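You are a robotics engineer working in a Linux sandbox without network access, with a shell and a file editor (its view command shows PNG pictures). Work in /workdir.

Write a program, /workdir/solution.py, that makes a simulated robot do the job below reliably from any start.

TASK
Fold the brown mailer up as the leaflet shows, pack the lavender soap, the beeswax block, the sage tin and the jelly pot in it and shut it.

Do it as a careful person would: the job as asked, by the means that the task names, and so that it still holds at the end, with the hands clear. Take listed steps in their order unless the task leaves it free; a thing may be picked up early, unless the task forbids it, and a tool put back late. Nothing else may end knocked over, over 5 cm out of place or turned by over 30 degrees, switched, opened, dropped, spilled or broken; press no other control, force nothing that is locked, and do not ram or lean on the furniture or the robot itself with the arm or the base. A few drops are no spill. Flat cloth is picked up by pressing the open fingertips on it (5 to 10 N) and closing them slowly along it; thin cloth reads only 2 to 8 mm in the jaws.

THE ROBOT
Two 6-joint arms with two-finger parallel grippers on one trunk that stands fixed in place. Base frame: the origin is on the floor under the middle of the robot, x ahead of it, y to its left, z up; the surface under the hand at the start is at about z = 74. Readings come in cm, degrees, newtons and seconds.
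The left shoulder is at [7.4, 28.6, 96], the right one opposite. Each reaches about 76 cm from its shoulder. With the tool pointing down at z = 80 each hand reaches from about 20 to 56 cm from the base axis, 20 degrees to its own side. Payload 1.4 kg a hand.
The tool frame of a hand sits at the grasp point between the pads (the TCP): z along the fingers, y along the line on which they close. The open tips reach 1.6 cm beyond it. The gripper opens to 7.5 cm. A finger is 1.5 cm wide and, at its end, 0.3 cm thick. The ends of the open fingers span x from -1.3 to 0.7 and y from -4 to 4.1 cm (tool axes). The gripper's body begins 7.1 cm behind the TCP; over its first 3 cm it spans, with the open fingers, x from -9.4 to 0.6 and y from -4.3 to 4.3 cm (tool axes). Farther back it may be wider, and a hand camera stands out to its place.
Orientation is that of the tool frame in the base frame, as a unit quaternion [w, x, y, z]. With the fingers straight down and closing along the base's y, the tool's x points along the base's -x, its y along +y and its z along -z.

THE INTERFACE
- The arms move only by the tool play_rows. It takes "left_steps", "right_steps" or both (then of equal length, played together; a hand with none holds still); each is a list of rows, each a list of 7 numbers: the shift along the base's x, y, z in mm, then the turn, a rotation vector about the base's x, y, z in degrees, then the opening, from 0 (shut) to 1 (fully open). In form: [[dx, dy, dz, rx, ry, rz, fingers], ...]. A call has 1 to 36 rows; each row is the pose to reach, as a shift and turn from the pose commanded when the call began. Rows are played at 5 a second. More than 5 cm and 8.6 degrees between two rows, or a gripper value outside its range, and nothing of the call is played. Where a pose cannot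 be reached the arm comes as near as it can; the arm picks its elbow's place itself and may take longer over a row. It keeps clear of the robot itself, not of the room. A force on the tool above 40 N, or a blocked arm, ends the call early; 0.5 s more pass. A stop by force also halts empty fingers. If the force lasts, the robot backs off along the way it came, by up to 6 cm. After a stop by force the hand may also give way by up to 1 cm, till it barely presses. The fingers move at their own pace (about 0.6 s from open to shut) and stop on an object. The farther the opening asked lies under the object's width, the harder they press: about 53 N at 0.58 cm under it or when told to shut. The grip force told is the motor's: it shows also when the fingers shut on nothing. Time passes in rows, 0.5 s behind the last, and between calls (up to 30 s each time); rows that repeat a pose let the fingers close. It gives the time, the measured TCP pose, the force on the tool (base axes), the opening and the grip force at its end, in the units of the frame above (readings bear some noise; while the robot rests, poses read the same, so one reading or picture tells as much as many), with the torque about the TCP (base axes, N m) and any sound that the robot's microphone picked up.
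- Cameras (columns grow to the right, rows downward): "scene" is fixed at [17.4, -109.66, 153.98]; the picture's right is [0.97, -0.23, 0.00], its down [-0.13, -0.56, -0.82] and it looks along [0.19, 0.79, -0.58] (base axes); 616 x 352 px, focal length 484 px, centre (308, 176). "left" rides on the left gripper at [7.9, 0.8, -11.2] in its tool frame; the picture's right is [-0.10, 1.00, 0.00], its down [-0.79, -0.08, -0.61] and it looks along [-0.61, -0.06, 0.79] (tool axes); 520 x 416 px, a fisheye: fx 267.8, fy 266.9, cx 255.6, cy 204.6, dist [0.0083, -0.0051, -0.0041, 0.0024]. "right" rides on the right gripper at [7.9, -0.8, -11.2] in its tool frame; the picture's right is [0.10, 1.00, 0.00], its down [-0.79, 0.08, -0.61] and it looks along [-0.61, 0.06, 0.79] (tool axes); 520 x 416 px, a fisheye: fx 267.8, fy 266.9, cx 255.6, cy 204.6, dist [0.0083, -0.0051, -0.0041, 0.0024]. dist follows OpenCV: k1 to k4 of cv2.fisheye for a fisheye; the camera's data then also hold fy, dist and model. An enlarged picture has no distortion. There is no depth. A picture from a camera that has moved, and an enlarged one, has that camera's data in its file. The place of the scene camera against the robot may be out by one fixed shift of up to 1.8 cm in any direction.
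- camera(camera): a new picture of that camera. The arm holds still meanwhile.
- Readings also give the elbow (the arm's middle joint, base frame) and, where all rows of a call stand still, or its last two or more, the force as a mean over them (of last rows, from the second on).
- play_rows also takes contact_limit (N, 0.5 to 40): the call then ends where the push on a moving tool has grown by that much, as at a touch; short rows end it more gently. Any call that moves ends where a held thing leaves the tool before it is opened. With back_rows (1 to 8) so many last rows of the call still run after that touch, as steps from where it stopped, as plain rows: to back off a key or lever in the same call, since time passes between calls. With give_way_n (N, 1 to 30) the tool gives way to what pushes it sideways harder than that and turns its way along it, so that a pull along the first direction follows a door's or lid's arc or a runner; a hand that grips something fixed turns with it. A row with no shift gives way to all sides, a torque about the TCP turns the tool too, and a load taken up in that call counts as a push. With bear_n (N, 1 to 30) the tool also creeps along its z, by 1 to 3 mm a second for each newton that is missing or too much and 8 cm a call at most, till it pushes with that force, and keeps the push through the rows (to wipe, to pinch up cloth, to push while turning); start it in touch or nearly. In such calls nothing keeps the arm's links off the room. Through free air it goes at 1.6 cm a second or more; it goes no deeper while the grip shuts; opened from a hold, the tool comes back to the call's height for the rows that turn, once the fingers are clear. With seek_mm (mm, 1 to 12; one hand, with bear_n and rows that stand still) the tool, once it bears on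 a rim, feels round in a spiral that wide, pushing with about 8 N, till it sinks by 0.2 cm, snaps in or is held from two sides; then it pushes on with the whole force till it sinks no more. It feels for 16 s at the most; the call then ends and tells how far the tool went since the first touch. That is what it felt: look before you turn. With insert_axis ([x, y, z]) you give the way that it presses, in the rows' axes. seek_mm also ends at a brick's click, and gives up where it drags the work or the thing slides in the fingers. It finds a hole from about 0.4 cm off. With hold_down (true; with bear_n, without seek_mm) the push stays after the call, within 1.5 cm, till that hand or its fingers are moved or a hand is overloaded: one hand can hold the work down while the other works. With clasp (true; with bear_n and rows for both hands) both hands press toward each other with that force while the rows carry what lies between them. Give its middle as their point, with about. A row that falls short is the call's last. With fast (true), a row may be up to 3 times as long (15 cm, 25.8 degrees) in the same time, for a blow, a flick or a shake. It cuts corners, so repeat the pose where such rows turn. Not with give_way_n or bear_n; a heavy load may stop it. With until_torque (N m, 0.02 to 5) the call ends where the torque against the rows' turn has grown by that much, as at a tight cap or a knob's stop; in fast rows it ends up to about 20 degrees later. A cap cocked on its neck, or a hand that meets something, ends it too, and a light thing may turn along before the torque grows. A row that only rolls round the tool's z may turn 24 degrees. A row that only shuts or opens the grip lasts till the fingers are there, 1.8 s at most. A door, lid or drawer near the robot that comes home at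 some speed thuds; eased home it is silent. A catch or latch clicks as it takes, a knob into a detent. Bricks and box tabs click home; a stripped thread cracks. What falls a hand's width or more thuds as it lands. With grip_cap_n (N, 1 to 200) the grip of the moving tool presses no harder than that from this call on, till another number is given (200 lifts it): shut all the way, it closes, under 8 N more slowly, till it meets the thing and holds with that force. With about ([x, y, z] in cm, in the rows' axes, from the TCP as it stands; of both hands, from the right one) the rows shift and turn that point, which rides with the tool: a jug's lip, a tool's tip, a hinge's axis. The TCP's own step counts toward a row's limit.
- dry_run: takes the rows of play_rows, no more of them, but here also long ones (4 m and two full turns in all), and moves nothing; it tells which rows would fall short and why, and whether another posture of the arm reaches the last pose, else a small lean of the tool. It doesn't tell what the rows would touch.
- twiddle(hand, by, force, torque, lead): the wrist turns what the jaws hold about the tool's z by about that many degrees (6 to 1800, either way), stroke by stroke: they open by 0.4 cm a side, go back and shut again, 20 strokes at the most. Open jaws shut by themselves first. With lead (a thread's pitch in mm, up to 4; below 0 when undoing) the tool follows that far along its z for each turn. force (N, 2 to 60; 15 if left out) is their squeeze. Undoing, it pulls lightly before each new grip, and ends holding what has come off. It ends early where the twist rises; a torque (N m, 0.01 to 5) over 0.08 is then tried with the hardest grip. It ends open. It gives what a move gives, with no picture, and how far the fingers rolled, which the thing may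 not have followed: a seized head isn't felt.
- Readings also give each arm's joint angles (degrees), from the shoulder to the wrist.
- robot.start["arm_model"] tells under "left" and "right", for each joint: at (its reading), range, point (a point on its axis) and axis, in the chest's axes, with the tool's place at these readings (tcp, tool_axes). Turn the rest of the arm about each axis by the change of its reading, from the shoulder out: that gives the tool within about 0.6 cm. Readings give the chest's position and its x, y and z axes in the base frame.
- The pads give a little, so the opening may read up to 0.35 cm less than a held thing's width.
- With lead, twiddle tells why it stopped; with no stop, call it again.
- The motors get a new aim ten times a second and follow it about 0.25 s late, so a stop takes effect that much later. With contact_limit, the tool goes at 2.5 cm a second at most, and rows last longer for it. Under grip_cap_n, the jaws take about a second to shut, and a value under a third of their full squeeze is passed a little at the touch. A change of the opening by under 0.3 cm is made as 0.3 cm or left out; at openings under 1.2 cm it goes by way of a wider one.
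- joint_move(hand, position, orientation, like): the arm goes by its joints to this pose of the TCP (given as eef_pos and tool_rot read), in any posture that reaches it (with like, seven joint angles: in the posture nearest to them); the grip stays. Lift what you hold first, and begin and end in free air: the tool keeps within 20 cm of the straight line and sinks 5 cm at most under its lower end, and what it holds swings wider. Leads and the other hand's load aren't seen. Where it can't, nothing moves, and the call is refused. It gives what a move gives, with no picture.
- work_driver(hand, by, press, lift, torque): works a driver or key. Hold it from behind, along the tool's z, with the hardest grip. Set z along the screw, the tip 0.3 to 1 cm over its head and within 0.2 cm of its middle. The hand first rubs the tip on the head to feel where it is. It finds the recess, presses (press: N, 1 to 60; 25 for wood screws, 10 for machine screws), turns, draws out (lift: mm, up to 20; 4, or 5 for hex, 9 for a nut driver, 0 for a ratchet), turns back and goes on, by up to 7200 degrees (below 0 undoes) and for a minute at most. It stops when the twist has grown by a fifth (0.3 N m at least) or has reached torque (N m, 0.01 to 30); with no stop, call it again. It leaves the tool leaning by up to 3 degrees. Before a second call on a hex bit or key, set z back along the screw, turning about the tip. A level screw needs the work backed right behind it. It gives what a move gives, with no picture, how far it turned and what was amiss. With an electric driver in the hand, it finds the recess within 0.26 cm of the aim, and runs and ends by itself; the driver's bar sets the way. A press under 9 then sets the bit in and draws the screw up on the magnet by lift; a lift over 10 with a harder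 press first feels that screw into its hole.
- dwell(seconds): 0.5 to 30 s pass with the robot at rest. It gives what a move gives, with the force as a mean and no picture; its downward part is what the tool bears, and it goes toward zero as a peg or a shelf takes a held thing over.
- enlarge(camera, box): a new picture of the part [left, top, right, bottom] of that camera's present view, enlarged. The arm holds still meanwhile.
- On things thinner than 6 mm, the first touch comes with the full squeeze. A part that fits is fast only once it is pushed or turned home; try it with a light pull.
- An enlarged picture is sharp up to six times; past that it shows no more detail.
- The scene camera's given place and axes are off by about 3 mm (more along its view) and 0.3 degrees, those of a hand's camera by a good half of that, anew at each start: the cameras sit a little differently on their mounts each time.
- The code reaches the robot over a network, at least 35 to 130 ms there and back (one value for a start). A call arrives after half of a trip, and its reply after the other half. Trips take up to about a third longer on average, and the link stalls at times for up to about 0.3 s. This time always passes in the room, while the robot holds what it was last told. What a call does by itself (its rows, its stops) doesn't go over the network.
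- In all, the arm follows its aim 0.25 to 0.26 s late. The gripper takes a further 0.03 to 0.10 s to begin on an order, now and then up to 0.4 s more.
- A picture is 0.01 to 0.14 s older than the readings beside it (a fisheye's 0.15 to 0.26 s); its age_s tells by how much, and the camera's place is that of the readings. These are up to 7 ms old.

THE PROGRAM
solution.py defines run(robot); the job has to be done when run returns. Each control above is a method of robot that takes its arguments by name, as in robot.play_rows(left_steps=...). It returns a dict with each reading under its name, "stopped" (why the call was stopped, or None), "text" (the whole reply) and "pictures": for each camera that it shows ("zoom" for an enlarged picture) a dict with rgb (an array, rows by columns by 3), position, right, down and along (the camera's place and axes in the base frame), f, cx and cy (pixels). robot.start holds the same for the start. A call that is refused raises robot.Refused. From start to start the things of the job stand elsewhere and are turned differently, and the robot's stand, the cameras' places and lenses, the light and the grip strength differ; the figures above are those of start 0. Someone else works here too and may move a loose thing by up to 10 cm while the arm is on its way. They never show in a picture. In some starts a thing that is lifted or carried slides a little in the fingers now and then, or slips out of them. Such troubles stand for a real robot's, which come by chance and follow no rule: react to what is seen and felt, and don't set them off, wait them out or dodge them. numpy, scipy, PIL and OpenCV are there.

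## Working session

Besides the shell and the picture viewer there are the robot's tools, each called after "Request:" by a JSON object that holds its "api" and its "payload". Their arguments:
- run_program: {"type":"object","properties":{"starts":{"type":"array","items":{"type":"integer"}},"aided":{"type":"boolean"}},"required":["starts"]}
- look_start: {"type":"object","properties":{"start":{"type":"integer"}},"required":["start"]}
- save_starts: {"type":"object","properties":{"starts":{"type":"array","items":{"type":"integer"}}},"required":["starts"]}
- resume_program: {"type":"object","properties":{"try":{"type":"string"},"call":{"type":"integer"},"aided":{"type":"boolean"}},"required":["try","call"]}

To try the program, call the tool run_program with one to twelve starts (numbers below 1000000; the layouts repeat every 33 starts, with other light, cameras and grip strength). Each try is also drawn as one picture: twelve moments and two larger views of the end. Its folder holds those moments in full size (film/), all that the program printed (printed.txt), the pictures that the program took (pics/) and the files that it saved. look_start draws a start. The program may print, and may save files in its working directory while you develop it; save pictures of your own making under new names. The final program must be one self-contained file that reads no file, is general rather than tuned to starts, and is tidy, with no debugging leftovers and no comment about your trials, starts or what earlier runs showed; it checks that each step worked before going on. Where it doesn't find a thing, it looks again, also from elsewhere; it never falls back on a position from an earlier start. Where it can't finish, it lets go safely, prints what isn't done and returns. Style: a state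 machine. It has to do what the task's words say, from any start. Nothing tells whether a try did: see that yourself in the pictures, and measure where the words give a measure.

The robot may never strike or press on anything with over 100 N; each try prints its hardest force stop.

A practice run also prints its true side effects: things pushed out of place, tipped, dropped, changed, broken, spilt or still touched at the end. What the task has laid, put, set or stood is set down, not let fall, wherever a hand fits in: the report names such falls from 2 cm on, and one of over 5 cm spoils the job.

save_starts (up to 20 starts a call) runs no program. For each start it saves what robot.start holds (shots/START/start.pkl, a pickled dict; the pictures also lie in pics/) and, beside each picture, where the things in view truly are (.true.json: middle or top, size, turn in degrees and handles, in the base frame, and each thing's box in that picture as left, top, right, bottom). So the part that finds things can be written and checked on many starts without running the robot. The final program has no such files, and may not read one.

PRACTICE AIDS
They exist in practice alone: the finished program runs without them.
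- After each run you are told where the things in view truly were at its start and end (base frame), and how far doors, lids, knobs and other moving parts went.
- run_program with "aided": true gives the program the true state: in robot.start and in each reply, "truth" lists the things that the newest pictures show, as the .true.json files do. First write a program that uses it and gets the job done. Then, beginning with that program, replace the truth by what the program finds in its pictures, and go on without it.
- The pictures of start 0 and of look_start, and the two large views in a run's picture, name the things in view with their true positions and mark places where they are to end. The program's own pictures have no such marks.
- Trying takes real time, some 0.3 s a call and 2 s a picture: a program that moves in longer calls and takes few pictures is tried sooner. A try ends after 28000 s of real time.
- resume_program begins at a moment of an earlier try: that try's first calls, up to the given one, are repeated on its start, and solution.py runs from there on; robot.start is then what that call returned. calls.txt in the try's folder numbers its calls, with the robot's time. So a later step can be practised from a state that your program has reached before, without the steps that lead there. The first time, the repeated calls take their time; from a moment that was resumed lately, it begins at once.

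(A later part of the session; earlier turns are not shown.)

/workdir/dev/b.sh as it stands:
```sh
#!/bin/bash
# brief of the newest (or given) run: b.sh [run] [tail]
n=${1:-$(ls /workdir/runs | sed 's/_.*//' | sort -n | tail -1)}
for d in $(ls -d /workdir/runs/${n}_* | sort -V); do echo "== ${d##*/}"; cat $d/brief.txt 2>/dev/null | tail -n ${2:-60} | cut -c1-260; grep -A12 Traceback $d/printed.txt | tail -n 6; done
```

```bash
cd /workdir/dev && ./b.sh
```

```text
== 074_start0
#0 survey | BOX 39.7 -10.4 18
#14 clear | SOAP [43.7 -38.9 75.2]
#33 clear | POT [32. -35.7 75.9]
#55 clear | TIN [44.8 32.9 75.2]
#79 back_wall flick_ear:l | beL 14
#97 back_wall pry:l | back 21 wL -2(b-7)
#134 back_wall bend:back | back 38 wL 6
#155 back_wall bend:back | back 45 wL 20(b16)
#178 back_wall bend:back | 
#191 back_wall bend:back | 
#204 back_wall bend:back | 
#217 back_wall bend:back | 
#232 back_wall bend:back | 
#245 back_wall bend:back | 
#260 back_wall bend:back | beL 15(b10)
#275 back_wall bend:back | beL 15(b8)
#291 back_wall bend:back | 
#307 back_wall bend:back | 
END #330 cpu 75 real 1203
== 074_start4
#0 survey | BOX 36.3 2.7 -29
#15 clear | TIN [41.6 32.6 75.2]
#35 clear | SOAP [53.4 -30.7 75.2]
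#56 back_wall flick_ear:r | 
#73 back_wall flick_ear:r | beR 21
#86 back_wall pry:r | back 21
#120 back_wall bend:back | back 39 wR 5
#141 back_wall bend:back | beR 21(b16) wR 20
#163 back_wall bend:back !! #163 Tro the hands find no room @ choose<prepare<bend<crease | beR 21(b16)
#163 recover | 
#174 back_wall bend:back !! #174 Tro the hands find no room @ choose<prepare<bend<crease | 
#174 recover | 
#184 back_wall bend:back !! #184 Tro the hands find no room @ choose<prepare<bend<crease | 
#184 recover | 
#194 back_wall bend:back !! #194 Tro the hands find no room @ choose<prepare<bend<crease | 
#194 recover | 
#204 back_wall bend:back !! #204 Tro the hands find no room @ choose<prepare<bend<crease | 
#204 recover | 
#214 back_wall bend:back !! #214 Tro the hands find no room @ choose<prepare<bend<crease | 
#214 recover | 
#224 back_wall bend:back !! #224 Tro the hands find no room @ choose<prepare<bend<crease | 
#224 recover | 
#234 back_wall bend:back !! #234 Tro the hands find no room @ choose<prepare<bend<crease | 
#234 recover | 
#244 back_wall bend:back !! #244 Tro the hands find no room @ choose<prepare<bend<crease | 
END #250 cpu 37 real 522
```

```bash
cd /workdir; wc -l dev/src/*
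```

```text
   190 dev/src/a_geom.py
    87 dev/src/b_kin.py
   217 dev/src/c_fit.py
   205 dev/src/d_world.py
   196 dev/src/e_body.py
   319 dev/src/f_plan.py
   139 dev/src/g_things.py
   162 dev/src/h_look.py
   297 dev/src/i_hands.py
   315 dev/src/j_fold.py
   118 dev/src/k_pack.py
   267 dev/src/l_job.py
  2512 total
```

```bash
cd /workdir/dev; cat src/l_job.py
```

```text
# ---------------------------------------------------------------- the job

TRIES = dict(survey=4, clear=12, back_wall=14, place=5, front_wall=9, ears=12, side_walls=22, wings=10, pack=16, tuck=4, shut=4)


def beyond(point, low, high):
    """How far a point lies outside a rectangle."""
    return np.linalg.norm(point[:2] - np.clip(point[:2], low, high))


def wing_touch(side, holds):
    return Touch(side, 'wing' + SUFFIX[side], (16.5, 10.3 * SIGN[side]), holds, sidelong=True)


def wall_touch(wall, side, holds):
    if wall == 'back':
        return Touch(side, 'lid', (16.4, 8 * SIGN[side]), holds, sidelong=True)
    return Touch(side, 'front', (-10.35, (5.5 if holds is FLOOR_SPOTS else -3) * SIGN[side]), holds)


class Job(Packer):
    """The states of the job. Each does one step towards its goal, measures what came of it and names the next state."""

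    def __init__(self, robot):
        super().__init__(robot)
        self.overview, self.prier, self.locked = [], None, set()
        self.extra = dict.fromkeys(NAMES, 0.0)
        self.nudges = set()

    def look_round(self, points):
        return [self.overlook(side, (x, y * SIGN[side], TABLE), 36) for x, y in points for side in SIDES]

    def find_goods(self):
        for points in (SURVEY, WIDER_SURVEY):
            if any(thing.pose is None for thing in self.things):
                self.let_go()
                self.locate_goods(self.look_round(points))
                self.mind()
        missing = [thing.name for thing in self.things if thing.pose is None]
        if missing:
            raise Trouble('not found: ' + ', '.join(missing))

    def gauge(self, side, name):
        """Measures a fold that was just bent."""
        self.watch(side)
        angle = self.inspect(side, name)
        self.most[name] = ELASTIC + angle / KEPT if angle > 3 else 0.0

    def crease(self, name, touches, to, dwell, **options):
        """Folds a crease far over so that it stays, each time a little farther."""
        side = self.bend(name, touches, to + self.extra[name], dwell, **options)
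        self.extra[name] = min(self.extra[name] + 6, 12)
        return side

    def survey(self):
        shots = self.look_round(SURVEY)
        if not self.locate_mailer(shots[:2], 20, 180) and not self.locate_mailer(shots + self.look_round(WIDER_SURVEY), 20, 180):
            raise Trouble('not found: the mailer')
        self.far_end = self.mailer()[:, 0].max()
        self.overview = shots
        self.locate_goods(shots)
        self.mind()
        self.find_goods()
        return 'clear'

    def prying_cost(self, side, things):
        self.mind(only=things)
        cost = max(self.plan_ear_flick(side).cost, self.plan_pry(side).cost,
                   self.plan_push(wing_touch(side, []), 'back', stages(16, 140, 30), 1.9).cost)
        self.mind()
        return cost

    def crowding(self, place):
        """Whether a thing at this place would be in the way of the mailer, or of the hands at the bench."""
        swept = [apply(inverse(blend(self.belief.box, BENCH, s)), place) for s in np.linspace(0, 1, 8)]
        room = [beyond(point, -half, half) for point in swept for half in np.array([(12.5, 15.3), (6.3, 23.2)])]
        return min(room + [beyond(swept[-1], (-2, -25), (5, 25)), beyond(swept[-1], (-16, -18), (13, 18))]) < 5

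    def parking_places(self, thing):
        """Places (mailer frame) on the bare table that are out of the way."""
        s, places = np.sign(thing.pose[1, 3] - self.belief.box[1, 3]), []
        others = [other.pose[:3, 3] for other in self.things if other is not thing and other.pose is not None] + [0 * Z]
        for place in np.array([(x, y * s, TABLE) for x in range(27, 61, 3) for y in range(30, 55, 3)]):
            ring = place + np.vstack([circle(5), circle(12)])
            bare = np.max([sample(view.bare, view.project(apply(inverse(camera), ring))[None])[0] for view, camera in map(self.sight, self.overview)], axis=0)
            near = apply(inverse(self.belief.box), place) * (1, SIGN[self.prier], 1)
            if bare.mean() > 0.9 and cdist([place], others).min() > 9.5 and not self.crowding(place) and beyond(near, (4, 10), (27, 29)) > 4:
                places.append(place)
        if not places:
            raise Trouble(f'there is no free place for the {thing.name}')
        places.sort(key=lambda place: np.hypot(place[0] - 42, place[1] - 33 * s) + 0.3 * np.linalg.norm(place - thing.pose[:3, 3]))
        return [inverse(self.belief.box) @ flat_pose(x, y, np.degrees(np.arctan2(y - 30 * s, x - 6))) for x, y, _ in places[:2]]

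    def in_the_way(self, side):
        free = self.prying_cost(side, [])
        return free, [thing for thing in self.things if self.crowding(thing.pose[:3, 3]) or self.prying_cost(side, [thing]) > free + 0.3]

    def clear(self):
        """Sets aside the goods that lie where the mailer or the hands must go."""
        if not self.carried:
            self.find_goods()
            plans = {side: self.in_the_way(side) for side in ([self.prier] if self.prier else SIDES)}
            self.prier = min(plans, key=lambda side: plans[side][0] + 0.25 * len(plans[side][1]))
            if not plans[self.prier][1]:
                return 'back_wall'
            thing = max(plans[self.prier][1], key=lambda thing: abs(thing.pose[1, 3]))
            self.take_up(thing, self.parking_places(thing))
        self.set_down(self.parking_places(self.carried))
        return 'clear'

    def back_wall(self):
        side, back = self.prier, self.belief.angles['back']
        ear = 'backear' + SUFFIX[side]
        if back < 9 and self.belief.angles[ear] < 6:
            self.flick_ear(side)
            self.gauge(side, ear)
            return 'back_wall'
        if back < 9:
            self.pry(side)
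        elif back < 30:
            self.bend('back', [wing_touch(side, FLOOR_SPOTS)], 80, 5, off=1.9, force=28)
        elif back < 79:
            touch = wing_touch if back < 60 else partial(wall_touch, 'back')
            self.crease('back', [touch(side, flap_spots(OTHER[side]))], 148, 25, off=1.9, force=28)
        else:
            return 'place'
        self.belief.loosen([ear, 'wing' + SUFFIX[side]], 6)
        self.belief.loosen(['lid'], 2)
        self.gauge(side, 'back')
        return 'back_wall'

    def place(self):
        if np.less(gap(self.belief.box, BENCH), (2.0, 5)).all():
            return 'front_wall'
        side = self.haul(BENCH)
        self.watch(side)
        self.inspect(side, 'back')
        return 'place'

    def front_wall(self):
        front = self.belief.angles['front']
        if front < 30:
            side = OTHER[self.prier]
            self.scoop_front(side)
        elif front < 81:
            side = self.crease('front', [wall_touch('front', side, flap_spots(OTHER[side])) for side in self.free_first()], 148, 25, force=28)
        else:
            return 'ears'
        self.gauge(side, 'front')
        return 'front_wall'

    def ears(self):
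        for side, (wall, u) in itertools.product(self.free_first(), (('front', -8.2), ('back', 8.2))):
            ear = wall + 'ear' + SUFFIX[side]
            if self.belief.angles[ear] < 76:
                self.crease(ear, [Touch(side, ear, (u, 13.5 * SIGN[side]), FLOOR_SPOTS)], 148, 15, force=24)
                self.belief.loosen([wall], 6)
                self.gauge(side, ear)
                return 'ears'
        return 'side_walls'

    def side_walls(self):
        sides = [side for side in self.free_first() if side not in self.locked]
        if not sides:
            return 'wings'
        angles = self.belief.angles
        side = max(sides, key=lambda side: angles['outer' + SUFFIX[side]] > 22)
        outer, wing = 'outer' + SUFFIX[side], 'wing' + SUFFIX[side]
        slack = [wall for wall in ('front', 'back') if angles[wall] < 84 and wall not in self.nudges]
        if angles[wing] > 13:
            self.gauge(self.bend(wing, [Touch(hand, wing, (18.6, 12.8 * SIGN[side]), FLOOR_SPOTS) for hand in (side, OTHER[side])], -28), wing)
        elif slack:
            self.nudges.add(slack[0])
            self.inspect(self.bend(slack[0], [wall_touch(slack[0], hand, FLOOR_SPOTS) for hand in (side, OTHER[side])], 98), slack[0])
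        elif angles[outer] < 22:
            self.raise_flap(side)
            self.gauge(side, outer)
        else:
            self.nudges.clear()
            if self.roll(side) | self.press_home(side):
                self.locked.add(side)
            else:
                self.belief.loosen(flap_of(side), 30)
                self.inspect(side, outer)
        return 'side_walls'

    def wings(self):
        for side in self.free_first():
            wing = 'wing' + SUFFIX[side]
            if self.belief.angles[wing] < 40:
                self.turn_wing(side)
            elif self.belief.angles[wing] < 80:
                side = self.crease(wing, [Touch(hand, wing, (18.6, 12.8 * SIGN[side]), FLOOR_SPOTS) for hand in (side, OTHER[side])], 150, 15)
            else:
                continue
            self.belief.loosen(['lid'], 3)
            self.gauge(side, wing)
            return 'wings'
        return 'pack'

    def packed(self, thing):
        return thing.pose is not None and np.linalg.norm(apply(inverse(self.belief.box), thing.pose[:3, 3])[:2] - SLOTS[thing.name]) < 2.0

    def pack(self):
        if not self.carried:
            self.find_goods()
            loose = [thing for thing in self.things if not self.packed(thing)]
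            if not loose:
                return 'tuck'
            self.take_up(loose[0], [slot_of(loose[0])])
        self.set_down([slot_of(self.carried)])
        return 'pack'

    def tuck(self):
        if self.belief.angles['tuck'] > 35:
            return 'shut'
        self.gauge(self.turn_tuck(), 'tuck')
        return 'tuck'

    def shut(self):
        self.inspect(self.shut_lid(), 'lid')
        return 'done'

    def loosen_hands(self):
        """Stops pushing, lets go of the mailer and draws both hands clear; what is carried stays in the fingers."""
        self.holder = None
        for side in sorted(SIDES, key=lambda side: -self.arms[side].push[2]):
            if side != self.carrier:
                self.anchor(side)
                if side in self.busy:
                    self.grip(side, min(self.arms[side].width + 1.5, OPEN), grip_cap_n=200)
                self.reach_for(side, shifted(drawn_back(self.meant(side), 5), Z))
        self.busy &= {self.carrier}
        for side in SIDES:
            self.retire(side)

    def recover(self):
        if self.carried:
            self.check_grip()
        self.loosen_hands()
        if self.overview:
            self.belief.loosen([name for name, angle in self.belief.angles.items() if abs(angle) > 5], 6)
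            shots = [self.overlook(side, self.belief.box[:3, 3], 36, 25) for side in SIDES if side != self.carrier]
            if not self.locate_mailer(shots, 10, 30) and not self.locate_mailer(shots, 20, 180):
                raise Trouble('not found: the mailer')

    def work(self):
        state, tries, upsets = 'survey', dict.fromkeys(TRIES, 0), 0
        while state != 'done' and tries[state] < TRIES[state] and upsets < 5:
            try:
                if upsets:
                    self.recover()
                tries[state], upsets = tries[state] + 1, 0
                state = getattr(self, state)()
            except (Trouble, self.robot.Refused) as trouble:
                print(f'{state}: {trouble}')
                upsets += 1
        with contextlib.suppress(Trouble, self.robot.Refused):
            self.loosen_hands()
        if state != 'done':
            print('Not done:', ', '.join(list(TRIES)[list(TRIES).index(state):]))


def run(robot):
    Job(robot).work()
```

```bash
cd /workdir/dev; cat src/a_geom.py src/i_hands.py
```

```text
import contextlib
import itertools
import re
from functools import partial

import numpy as np
import cv2
from scipy.spatial import cKDTree
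from scipy.spatial.distance import cdist
from scipy.spatial.transform import Rotation as Rot

TABLE = 74.0
CARD = 0.28
X, Y, Z = np.eye(3)


# ---------------------------------------------------------------- poses

def unit(v):
    v = np.asarray(v, float)
    return v / np.linalg.norm(v)


def turn(axis, degrees):
    return cv2.Rodrigues(unit(axis) * np.radians(degrees))[0]


def turns(axis, degrees):
    return Rot.from_rotvec(np.radians(degrees)[:, None] * axis)


def angle_about(axis, a, b):
    """Degrees about a unit axis from the direction a to the direction b."""
    return np.degrees(np.arctan2(np.cross(a, b) @ axis, (a * b).sum(axis=-1) - (a @ axis) * (b @ axis)))


def rotvec(R):
    return Rot.from_matrix(R).as_rotvec()


def pose(R=None, p=(0, 0, 0)):
    T = np.eye(4)
    if R is not None:
        T[:3, :3] = R
    T[:3, 3] = p
    return T


def inverse(T):
    return pose(T[:3, :3].T, -T[:3, :3].T @ T[:3, 3])


def apply(T, points):
    return np.asarray(points, float) @ T[:3, :3].T + T[:3, 3]


def about(point, axis, degrees):
    R = turn(axis, degrees)
    return pose(R, np.asarray(point, float) - R @ point)


def twist(x):
    """Pose from a shift (cm) and a rotation vector (radians)."""
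    return pose(cv2.Rodrigues(np.asarray(x[3:6], float))[0], x[:3])


def untwist(T):
    return np.r_[T[:3, 3], rotvec(T[:3, :3])]


def blend(A, B, s):
    R = cv2.Rodrigues(s * rotvec(B[:3, :3] @ A[:3, :3].T))[0] @ A[:3, :3]
    return pose(R, A[:3, 3] + s * (B[:3, 3] - A[:3, 3]))


def gap(A, B):
    """Distance (cm) and angle (degrees) between two poses."""
    return (np.linalg.norm(A[:3, 3] - B[:3, 3]),
            np.degrees(np.linalg.norm(rotvec(B[:3, :3] @ A[:3, :3].T))))


def flat_pose(x, y, yaw, z=TABLE):
    return pose(turn(Z, yaw), (x, y, z))


def yaw_of(T):
    return np.degrees(np.arctan2(T[1, 0], T[0, 0]))


def heading(degrees):
    return np.array([np.cos(np.radians(degrees)), np.sin(np.radians(degrees)), 0.0])


def shifted(T, shift):
    return pose(p=shift) @ T


def wrap(degrees, period=360.0):
    return (degrees + period / 2) % period - period / 2


# ---------------------------------------------------------------- the mailer
# Mailer frame: origin under the middle of the floor, x towards the lid, y to
# the left. Every panel is given as it lies in the flat blank.

def mirrored(half):
    return half + [(u, -v) for u, v in reversed(half)]


def make_panels():
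    """name: (parent, point on the crease, axis of the fold, outline)."""
    panels = {
        'floor': (None, (0, 0), X, mirrored([(-6.15, 9.83), (6.15, 9.83)])),
        'front': ('floor', (-6.15, 0), Y, mirrored([(-11.35, .3), (-11.7, .8), (-12.38, 1.05), (-12.38, 9.5), (-6.15, 9.5)])),
        'back': ('floor', (6.15, 0), -Y, mirrored([(6.15, 9.5), (12.42, 9.5)])),
        'lid': ('back', (12.42, 0), -Y, mirrored([(12.42, 8.72), (24.38, 8.72)])),
        'tuck': ('lid', (24.38, 0), -Y, mirrored([(24.38, 8.15), (27.7, 8.15), (28.75, 7.85), (29.55, 7.05), (29.85, 6.0)])),
    }
    ear = [(12.2, 9.5), (12.0, 12.75), (10.63, 15.2), (6.9, 15.2), (6.48, 14.75), (6.48, 9.5)]
    wing = [(12.65, 8.72), (12.8, 9.4), (13.2, 10.4), (14.1, 11.55), (15.3, 12.55), (17.7, 14.0), (21.75, 14.0), (23.6, 8.72)]
    inner = [(-5.85, 16.81), (-5.55, 22.87), (-4.4, 22.87), (-4.2, 23.17), (-2.2, 23.17), (-2.0, 22.87),
             (2.0, 22.87), (2.2, 23.17), (4.2, 23.17), (4.4, 22.87), (5.55, 22.87), (5.85, 16.81)]
    for side, s in (('L', 1), ('R', -1)):
        for name, parent, crease, outline in (
                ('outer' + side, 'floor', 9.83, [(-6.25, 9.83), (-6.25, 16.12), (6.25, 16.12), (6.25, 9.83)]),
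                ('top' + side, 'outer' + side, 16.12, [(-5.87, 16.12), (-5.87, 16.81), (5.87, 16.81), (5.87, 16.12)]),
                ('inner' + side, 'top' + side, 16.81, inner),
                ('frontear' + side, 'front', 9.5, [(-u, v) for u, v in ear]),
                ('backear' + side, 'back', 9.5, ear),
                ('wing' + side, 'lid', 8.72, wing)):
            panels[name] = (parent, (0, s * crease), s * X, [(u, s * v) for u, v in outline])
    return {name: (parent, np.array([*crease, CARD / 2]), axis, np.array(outline, float))
            for name, (parent, crease, axis, outline) in panels.items()}


PANELS = make_panels()
NAMES = list(PANELS)


def panel_poses(angles):
    """For each panel, the pose that carries it from the flat blank to its folded place."""
    poses = {}
    for name, (parent, crease, axis, _) in PANELS.items():
        poses[name] = np.eye(4) if parent is None else poses[parent] @ about(crease, axis, angles.get(name, 0.0))
    return poses


def inside_outline(outline, points):
    a, b = outline, np.roll(outline, -1, axis=0)
    u, v = points[:, :1], points[:, 1:2]
    spans = (a[:, 1] > v) != (b[:, 1] > v)
    slope = (b[:, 0] - a[:, 0]) / np.where(b[:, 1] == a[:, 1], 1.0, b[:, 1] - a[:, 1])
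    return (spans & (u < a[:, 0] + (v - a[:, 1]) * slope)).sum(axis=1) % 2 == 1


# ---------------------------------------------------------------- cameras

class View:
    """One picture with its lens and its place as the robot reads it."""

    def __init__(self, picture):
        self.rgb = np.asarray(picture['rgb'])
        self.height, self.width = self.rgb.shape[:2]
        self.f = np.array([picture['f'], picture.get('fy', picture['f'])], float)
        self.centre = np.array([picture['cx'], picture['cy']], float)
        self.dist = np.array(picture['dist'], float) if picture.get('model') == 'fisheye' else None
        axes = np.array([picture['right'], picture['down'], picture['along']], float).T
        self.read_pose = pose(Rot.from_matrix(axes).as_matrix(), picture['position'])

    def bent(self, theta):
        k, t = self.dist, theta * theta
        return theta * (1 + t * (k[0] + t * (k[1] + t * (k[2] + t * k[3]))))

    def project(self, P):
        """Pixels of points given in the camera's frame."""
        if self.dist is None:
            return self.centre + self.f * P[..., :2] / np.maximum(P[..., 2:], 1e-3)
        r = np.maximum(np.hypot(P[..., 0], P[..., 1]), 1e-9)
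        return self.centre + self.f * P[..., :2] * (self.bent(np.arctan2(r, P[..., 2])) / r)[..., None]

    def rays(self, pixels):
        q = (np.asarray(pixels, float) - self.centre) / self.f
        if self.dist is None:
            d = np.concatenate([q, np.ones(q.shape[:-1] + (1,))], axis=-1)
            return d / np.linalg.norm(d, axis=-1, keepdims=True)
        r = np.maximum(np.hypot(q[..., 0], q[..., 1]), 1e-9)
        theta = np.array(r)
        for _ in range(5):
            theta += r - self.bent(theta)
        return np.concatenate([q * (np.sin(theta) / r)[..., None], np.cos(theta)[..., None]], axis=-1)


# ---------------------------------------------------------------- holding, pushing and pinching card

SUFFIX = {'left': 'L', 'right': 'R'}
MOMENT = dict(front=31, back=31, lid=28, tuck=26, frontear=9, backear=9, wing=17, outer=20)
ELASTIC, KEPT = 14.0, 0.66
UPRIGHT = ATTITUDES[ATTITUDES[:, 2, 2] < -0.7]
SIDELONG = {side: np.array([hand(0 * Z, slanting(ahead, -lean * SIGN[side]), heading(back))[:3, :3]
                            for ahead in range(-20, 51, 10) for lean in (57, 62) for back in (160, 180, 200)]) for side in SIDES}
FLOOR_HALF = np.array([6.15, 9.83])
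FLOOR_SPOTS = [(u, v, CARD) for u in (-2.5, 0, 2.5) for v in (-6, -3, 0, 3, 6)]


def rim_spots(side):
    return [(u, 9.55 * SIGN[side], 6.6) for u in (-3, -1, 1, 3)]


def flap_spots(side):
    return [(u, v * SIGN[side], CARD) for u in (-3, -1, 1.2) for v in (12.5, 14.5)]


def crease_of(angles, name):
    T = panel_poses(angles)[name]
    return apply(T, PANELS[name][1]), T[:3, :3] @ PANELS[name][2]


def spot_on(angles, panel, spot, sense=1):
    """A point on a panel's outer face, and the direction of the push that folds it; with sense -1 the inner face."""
    T = panel_poses(angles)[panel]
    return apply(T, [*spot, CARD * (sense < 0)]), sense * T[:3, 2]


def lever(angles, crease, point, towards):
    origin, axis = crease_of(angles, crease)
    return np.cross(point - origin, towards) @ axis


def tipping(spots, force, way):
    """For each spot that is held down with this force: a cost that grows as a push comes near to tipping or turning the mailer."""
    point, push = apply(way.T, TIP * Z), way.push
    load = force + 1.0 - push[2]
    centre = (force * spots[:, :2] - push[2] * point[:2] + push[:2] * (point[2] - 0.6 * spots[:, 2:])) / load
    turning = np.abs(np.cross(point - spots, push * (1, 1, 0))[:, 2]) / (5 * load)
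    margin = (FLOOR_HALF - np.abs(centre)) / np.clip(FLOOR_HALF - np.abs(spots[:, :2]), 0.1, 3.5)
    return penalty(margin.min(axis=1)) * (point[2] > 2) + turning ** 2


def pinching(spots, directions):
    """Poses (flat blank's frame) that pinch the card at these spots, the fingers pointing in these directions."""
    return np.array([hand(np.r_[spot, CARD / 2] + TIP * heading(a), heading(a), heading(a + b))
                     for spot in spots for a in directions for b in (90, -90)])


def stages(first, last, step):
    return np.linspace(first, last, 2 + int(abs(last - first) / step))


def rest_of(most):
    """The angle to which a crease springs back after it was held for a while at this one."""
    return KEPT * max(most - ELASTIC, 0)


class Touch:
    """A spot on a panel for one hand's shut fingertips to push, and the spots where the other hand may hold the mailer.
    A sidelong finger comes in from the side, under the lid's wing."""

    def __init__(self, side, panel, spot, holds, sidelong=False):
        self.side, self.panel, self.spot, self.holds, self.sidelong = side, panel, spot, holds, sidelong
        self.attitudes = SIDELONG[side] if sidelong else ATTITUDES
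        self.spare = ('wing' + SUFFIX[side], 'lid', 'backear' + SUFFIX[side]) if sidelong else ()
        self.sense = 1

    def at(self, angles):
        return spot_on(angles, self.panel, self.spot, self.sense)

    def entry(self, T):
        return shifted(T, (0, (17.5 - abs(self.spot[1])) * SIGN[self.side], 0.6)) if self.sidelong else drawn_back(T, 4.0)


class Hands(Lookout):
    """One hand holds the mailer down while the other pushes or turns a panel. Poses are in the mailer's frame."""

    def __init__(self, robot):
        super().__init__(robot)
        self.holder = None
        self.most = dict.fromkeys(NAMES, 0.0)

    def approach(self, course):
        if course.cost >= AWKWARD:
            raise Trouble(f'the {course.side} hand finds no room')
        self.bring(course.side, course.ways[0])
        self.settle([course.side])
        self.belief.nudged(0.15, 0.5)
        self.watch(course.side)

    def free_first(self):
        return sorted(SIDES, key=lambda side: side == self.holder)

    def plan_hold(self, course, spots, force):
        """How the other hand can press on one of these spots, clear of a course; no stations if it does so already."""
        side = OTHER[course.side]
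        moving = np.vstack([self.mailer(station.folds)[::2] for station in course.stations[::2] + course.stations[-1:]])
        surroundings = dict(others=self.swept(course), cloud=moving)

        def unsteady(places):
            places = np.array(places)
            on_floor = (np.abs(places[:, :2]) < FLOOR_HALF).all(axis=1)
            return on_floor * np.max([tipping(places, force, way) for way in course.ways], axis=0)

        if self.holder == side and cdist([self.tip(side)], spots).min() < 2.2:
            cost = self.awkwardness(side, Station([self.meant(side)], push=-force * Z, dislike=unsteady([self.tip(side)])), **surroundings)[0]
            if cost < 1.2:
                return Course(side, [], [], cost)
        poses = np.vstack([touching(np.array(spot), -Z, UPRIGHT) for spot in spots])
        dislike = 3 * (1 + poses[:, 2, 2]) + np.repeat(unsteady(spots), len(UPRIGHT))
        stations = [Station(poses, push=-force * Z, dislike=dislike), Station(shifted(poses, 3 * Z))]
        return self.plan_rigid(side, stations, **surroundings)

    def touch_down(self, side, T):
        """Lowers the shut fingertips from just above a pose till they rest on the card."""
        self.go({side: shifted(T, 0.7 * Z)}, speed=1.0)
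        self.settle([side], 0.15, 2)
        self.go({side: [shifted(T, -0.4 * Z), Way(shifted(T, -0.2 * Z), None, -4 * Z)]}, speed=0.7)
        self.felt(side, TABLE + apply(T, TIP * Z)[2] - np.abs(T[2, :2]) @ (0.6, 0.3))

    def bear_down(self, side, force):
        self.go({side: Way(self.here(side), None, -force * Z)})
        self.holder = side
        self.busy.add(side)
        self.check_hold()

    def hold(self, course, force):
        if course.cost >= AWKWARD:
            raise Trouble(f'the {course.side} hand finds no place to hold the mailer')
        if course.stations:
            down, above = course.ways
            self.let_go()
            self.bring(course.side, above)
            self.watch(course.side)
            self.touch_down(course.side, down.T)
            self.bear_down(course.side, force)

    def check_hold(self):
        side = self.holder
        if side and self.meant(side)[2, 3] - self.here(side)[2, 3] > 1.5:
            raise Trouble(f'the {side} hand slid off the mailer')

    def let_go(self):
        if self.holder:
            side, self.holder = self.holder, None
            self.busy.discard(side)
            self.go({side: [self.here(side), shifted(self.here(side), 3 * Z)]}, speed=1.2)

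    def choose(self, options, force):
        """Of several (planner of a course, spots to hold), the course and the hold that both hands can do best."""
        plans = []
        for planner, spots in options:
            course = planner()
            if course.cost < AWKWARD:
                plans.append((course, self.plan_hold(course, spots, force)))
                if max(part.cost for part in plans[-1]) < 1.0:
                    break
        if not plans:
            raise Trouble('the hands find no room')
        return min(plans, key=lambda plan: max(part.cost for part in plan))

    def prepare(self, options, force=18):
        course, hold = self.choose(options, force)
        self.hold(hold, force)
        self.approach(course)
        return course

    def shove(self, side, path, speed=1.0):
        """One hand pushes along its ways while the holder leans against the level part of the push."""
        paths = {side: path}
        if self.holder:
            T, down = self.meant(self.holder), self.arms[self.holder].push[2]
            paths[self.holder] = [Way(T, None, (*(-0.6 * way.push[:2]), down)) for way in path]
        if not self.go(paths, speed=speed):
            raise Trouble(f'the {side} hand was stopped')
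        self.check_hold()

    def spring(self, crease, angle, sense=1):
        """The moment (N cm) with which a crease resists at this angle."""
        full = MOMENT[crease.rstrip('LR')]
        if sense < 0:
            return full * np.clip((self.belief.angles[crease] - 10 - angle) / 40, 0, 1)
        most = max(angle, self.most[crease])
        return full * np.clip((angle - rest_of(most)) / max(most - rest_of(most), 13), 0, 1)

    def creased(self, crease, angle, held=False):
        """Notes how far a crease was bent; gives the angle at which it should come to rest."""
        self.most[crease] = max(self.most[crease], angle - 2 - (0 if held else 0.12 * angle))
        return min(rest_of(self.most[crease]), angle)

    def loaded(self, touch, folds):
        """Fold angles and force as a touch holds the first of these folds; the other creases give."""
        angles, crease = {**self.belief.angles, **folds}, next(iter(folds))
        point, towards = touch.at(angles)
        force = self.spring(crease, angles[crease], touch.sense) / abs(lever(angles, crease, point, towards))
        locked = min(angles['innerL'], angles['innerR']) > 75
        for name in np.array(NAMES)[ANCESTORS[NAMES.index(touch.panel)]]:
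            if name not in folds:
                stiffness = 13 if locked and name == 'back' else MOMENT[name.rstrip('LR')] / 11
                angles[name] += np.clip(force * lever(angles, name, point, towards) / stiffness, -11, 11)
        return angles, force

    def finger_station(self, touch, folds, off=0.0, attitudes=None):
        """A fingertip on its spot, or off cm before it."""
        attitudes = touch.attitudes if attitudes is None else attitudes
        angles, force = ({**self.belief.angles, **folds}, 0) if off else self.loaded(touch, folds)
        point, towards = touch.at(angles)
        point = np.maximum(point - off * towards, (-np.inf, -np.inf, 1.1))
        facing = attitudes[:, :, 2] @ towards
        dislike = (0.15 + 0.04 * force) * np.sqrt(np.maximum(1 - facing ** 2, 0)) + (0.6 if touch.sidelong else 6) * np.maximum(0.15 - facing, 0)
        return Station(touching(point, towards, attitudes), 0, force * towards, angles, touch.spare, dislike)

    def plan_push(self, touch, crease, angles, off):
        """A fingertip's course through these angles of a crease."""
        before = self.finger_station(touch, {crease: angles[0]}, off)
        stations = [Station(touch.entry(before.poses), folds=before.folds), before] + [self.finger_station(touch, {crease: a}) for a in angles]
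        course = self.plan_supple(touch.side, stations)
        course.touch = touch
        return course

    def reached(self, touch, crease, angle):
        """The angle to which the fingertip, as it reads, has pushed a crease that should be at this one."""
        angles = self.loaded(touch, {crease: angle})[0]
        point, towards = touch.at(angles)
        origin, axis = crease_of(angles, crease)
        contact = self.tip(touch.side) + np.abs(towards @ self.here(touch.side)[:3, :2]) @ (0.6, 0.3) * towards
        return angle + angle_about(axis, point - origin, contact - origin)

    def bend(self, crease, touches, to, dwell=0, off=1.2, force=18):
        """Pushes a crease round to an angle by one of these touches; gives the hand that did."""
        first = self.belief.angles[crease]
        angles, sense = stages(first, to, 24), np.sign(to - first)
        for touch in touches:
            touch.sense = sense
        course = self.prepare([(partial(self.plan_push, touch, crease, angles, off), touch.holds) for touch in touches], force)
        side, touch, first = course.side, course.touch, self.belief.angles[crease]

        def way(angle, off=0.0):
            k = np.interp(sense * angle, sense * angles, range(len(angles)))
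            i = min(int(k), len(angles) - 2)
            attitude = blend(course.ways[i + 2].T, course.ways[i + 3].T, k - i)[None, :3, :3]
            return self.finger_station(touch, {crease: angle}, off, attitude).way(0)

        self.go({side: way(first, off)}, speed=1.0)
        self.shove(side, [way(a) for a in stages(first, to, 12)])
        aim = to
        for _ in range(3):
            got = self.reached(touch, crease, to)
            if sense * (to - got) < 3:
                break
            aim += np.clip(1.2 * (to - got), -12, 12)
            self.shove(side, [way(aim)])
        if dwell:
            self.robot.dwell(seconds=dwell)
        if sense > 0:
            rest = self.creased(crease, got, dwell > 0)
        else:
            rest = got + 0.45 * max(first - 16 - got, 0)
            self.most[crease] = min(self.most[crease], ELASTIC + (rest + 16) / KEPT)
        self.shove(side, [way(a) for a in stages(to, rest - 3 * sense, 12)[1:]] + [way(rest - 3 * sense, off)], speed=1.2)
        self.reach_for(side, touch.entry(self.meant(side)))
        self.belief.expect(crease, rest, 7)
        self.belief.nudged(0.3, 1)
        return side

    def plan_twist(self, side, panel, spots, directions, steps, places=None):
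        """A pinch on a panel that can stay as it is through these changes of the folds, with the mailer at these places."""
        grips, angles = pinching(spots, directions), self.belief.angles
        places = places or [None] * len(steps)
        first, last = panel_poses(angles)[panel] @ grips, panel_poses({**angles, **steps[-1]})[panel] @ grips
        stations = ([Station(drawn_back(first, 4.5), 3.0), Station(first, 3.0, spare=(panel,))]
                    + [Station(panel_poses({**angles, **folds})[panel] @ grips, CARD, folds=folds, spare=(panel,), place=place)
                       for folds, place in zip(steps, places)]
                    + [Station(drawn_back(last, 4.0), 2.0, folds=steps[-1], spare=(panel,), place=places[-1])])
        course = self.plan_rigid(side, stations)
        course.panel, course.pinch = panel, grips[course.picks[0]]
        return course

    def twist(self, course, steps):
        self.go({course.side: [panel_poses({**self.belief.angles, **folds})[course.panel] @ course.pinch for folds in steps]}, speed=1.2)

    def seize(self, course):
        self.twist(course, [{}])
        self.settle([course.side], 0.2)
        self.grip(course.side, 0)
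        self.busy.add(course.side)

    def release(self, side):
        self.grip(side, 2.0)
        self.busy.discard(side)
        self.reach_for(side, drawn_back(self.meant(side), 5.0))
```

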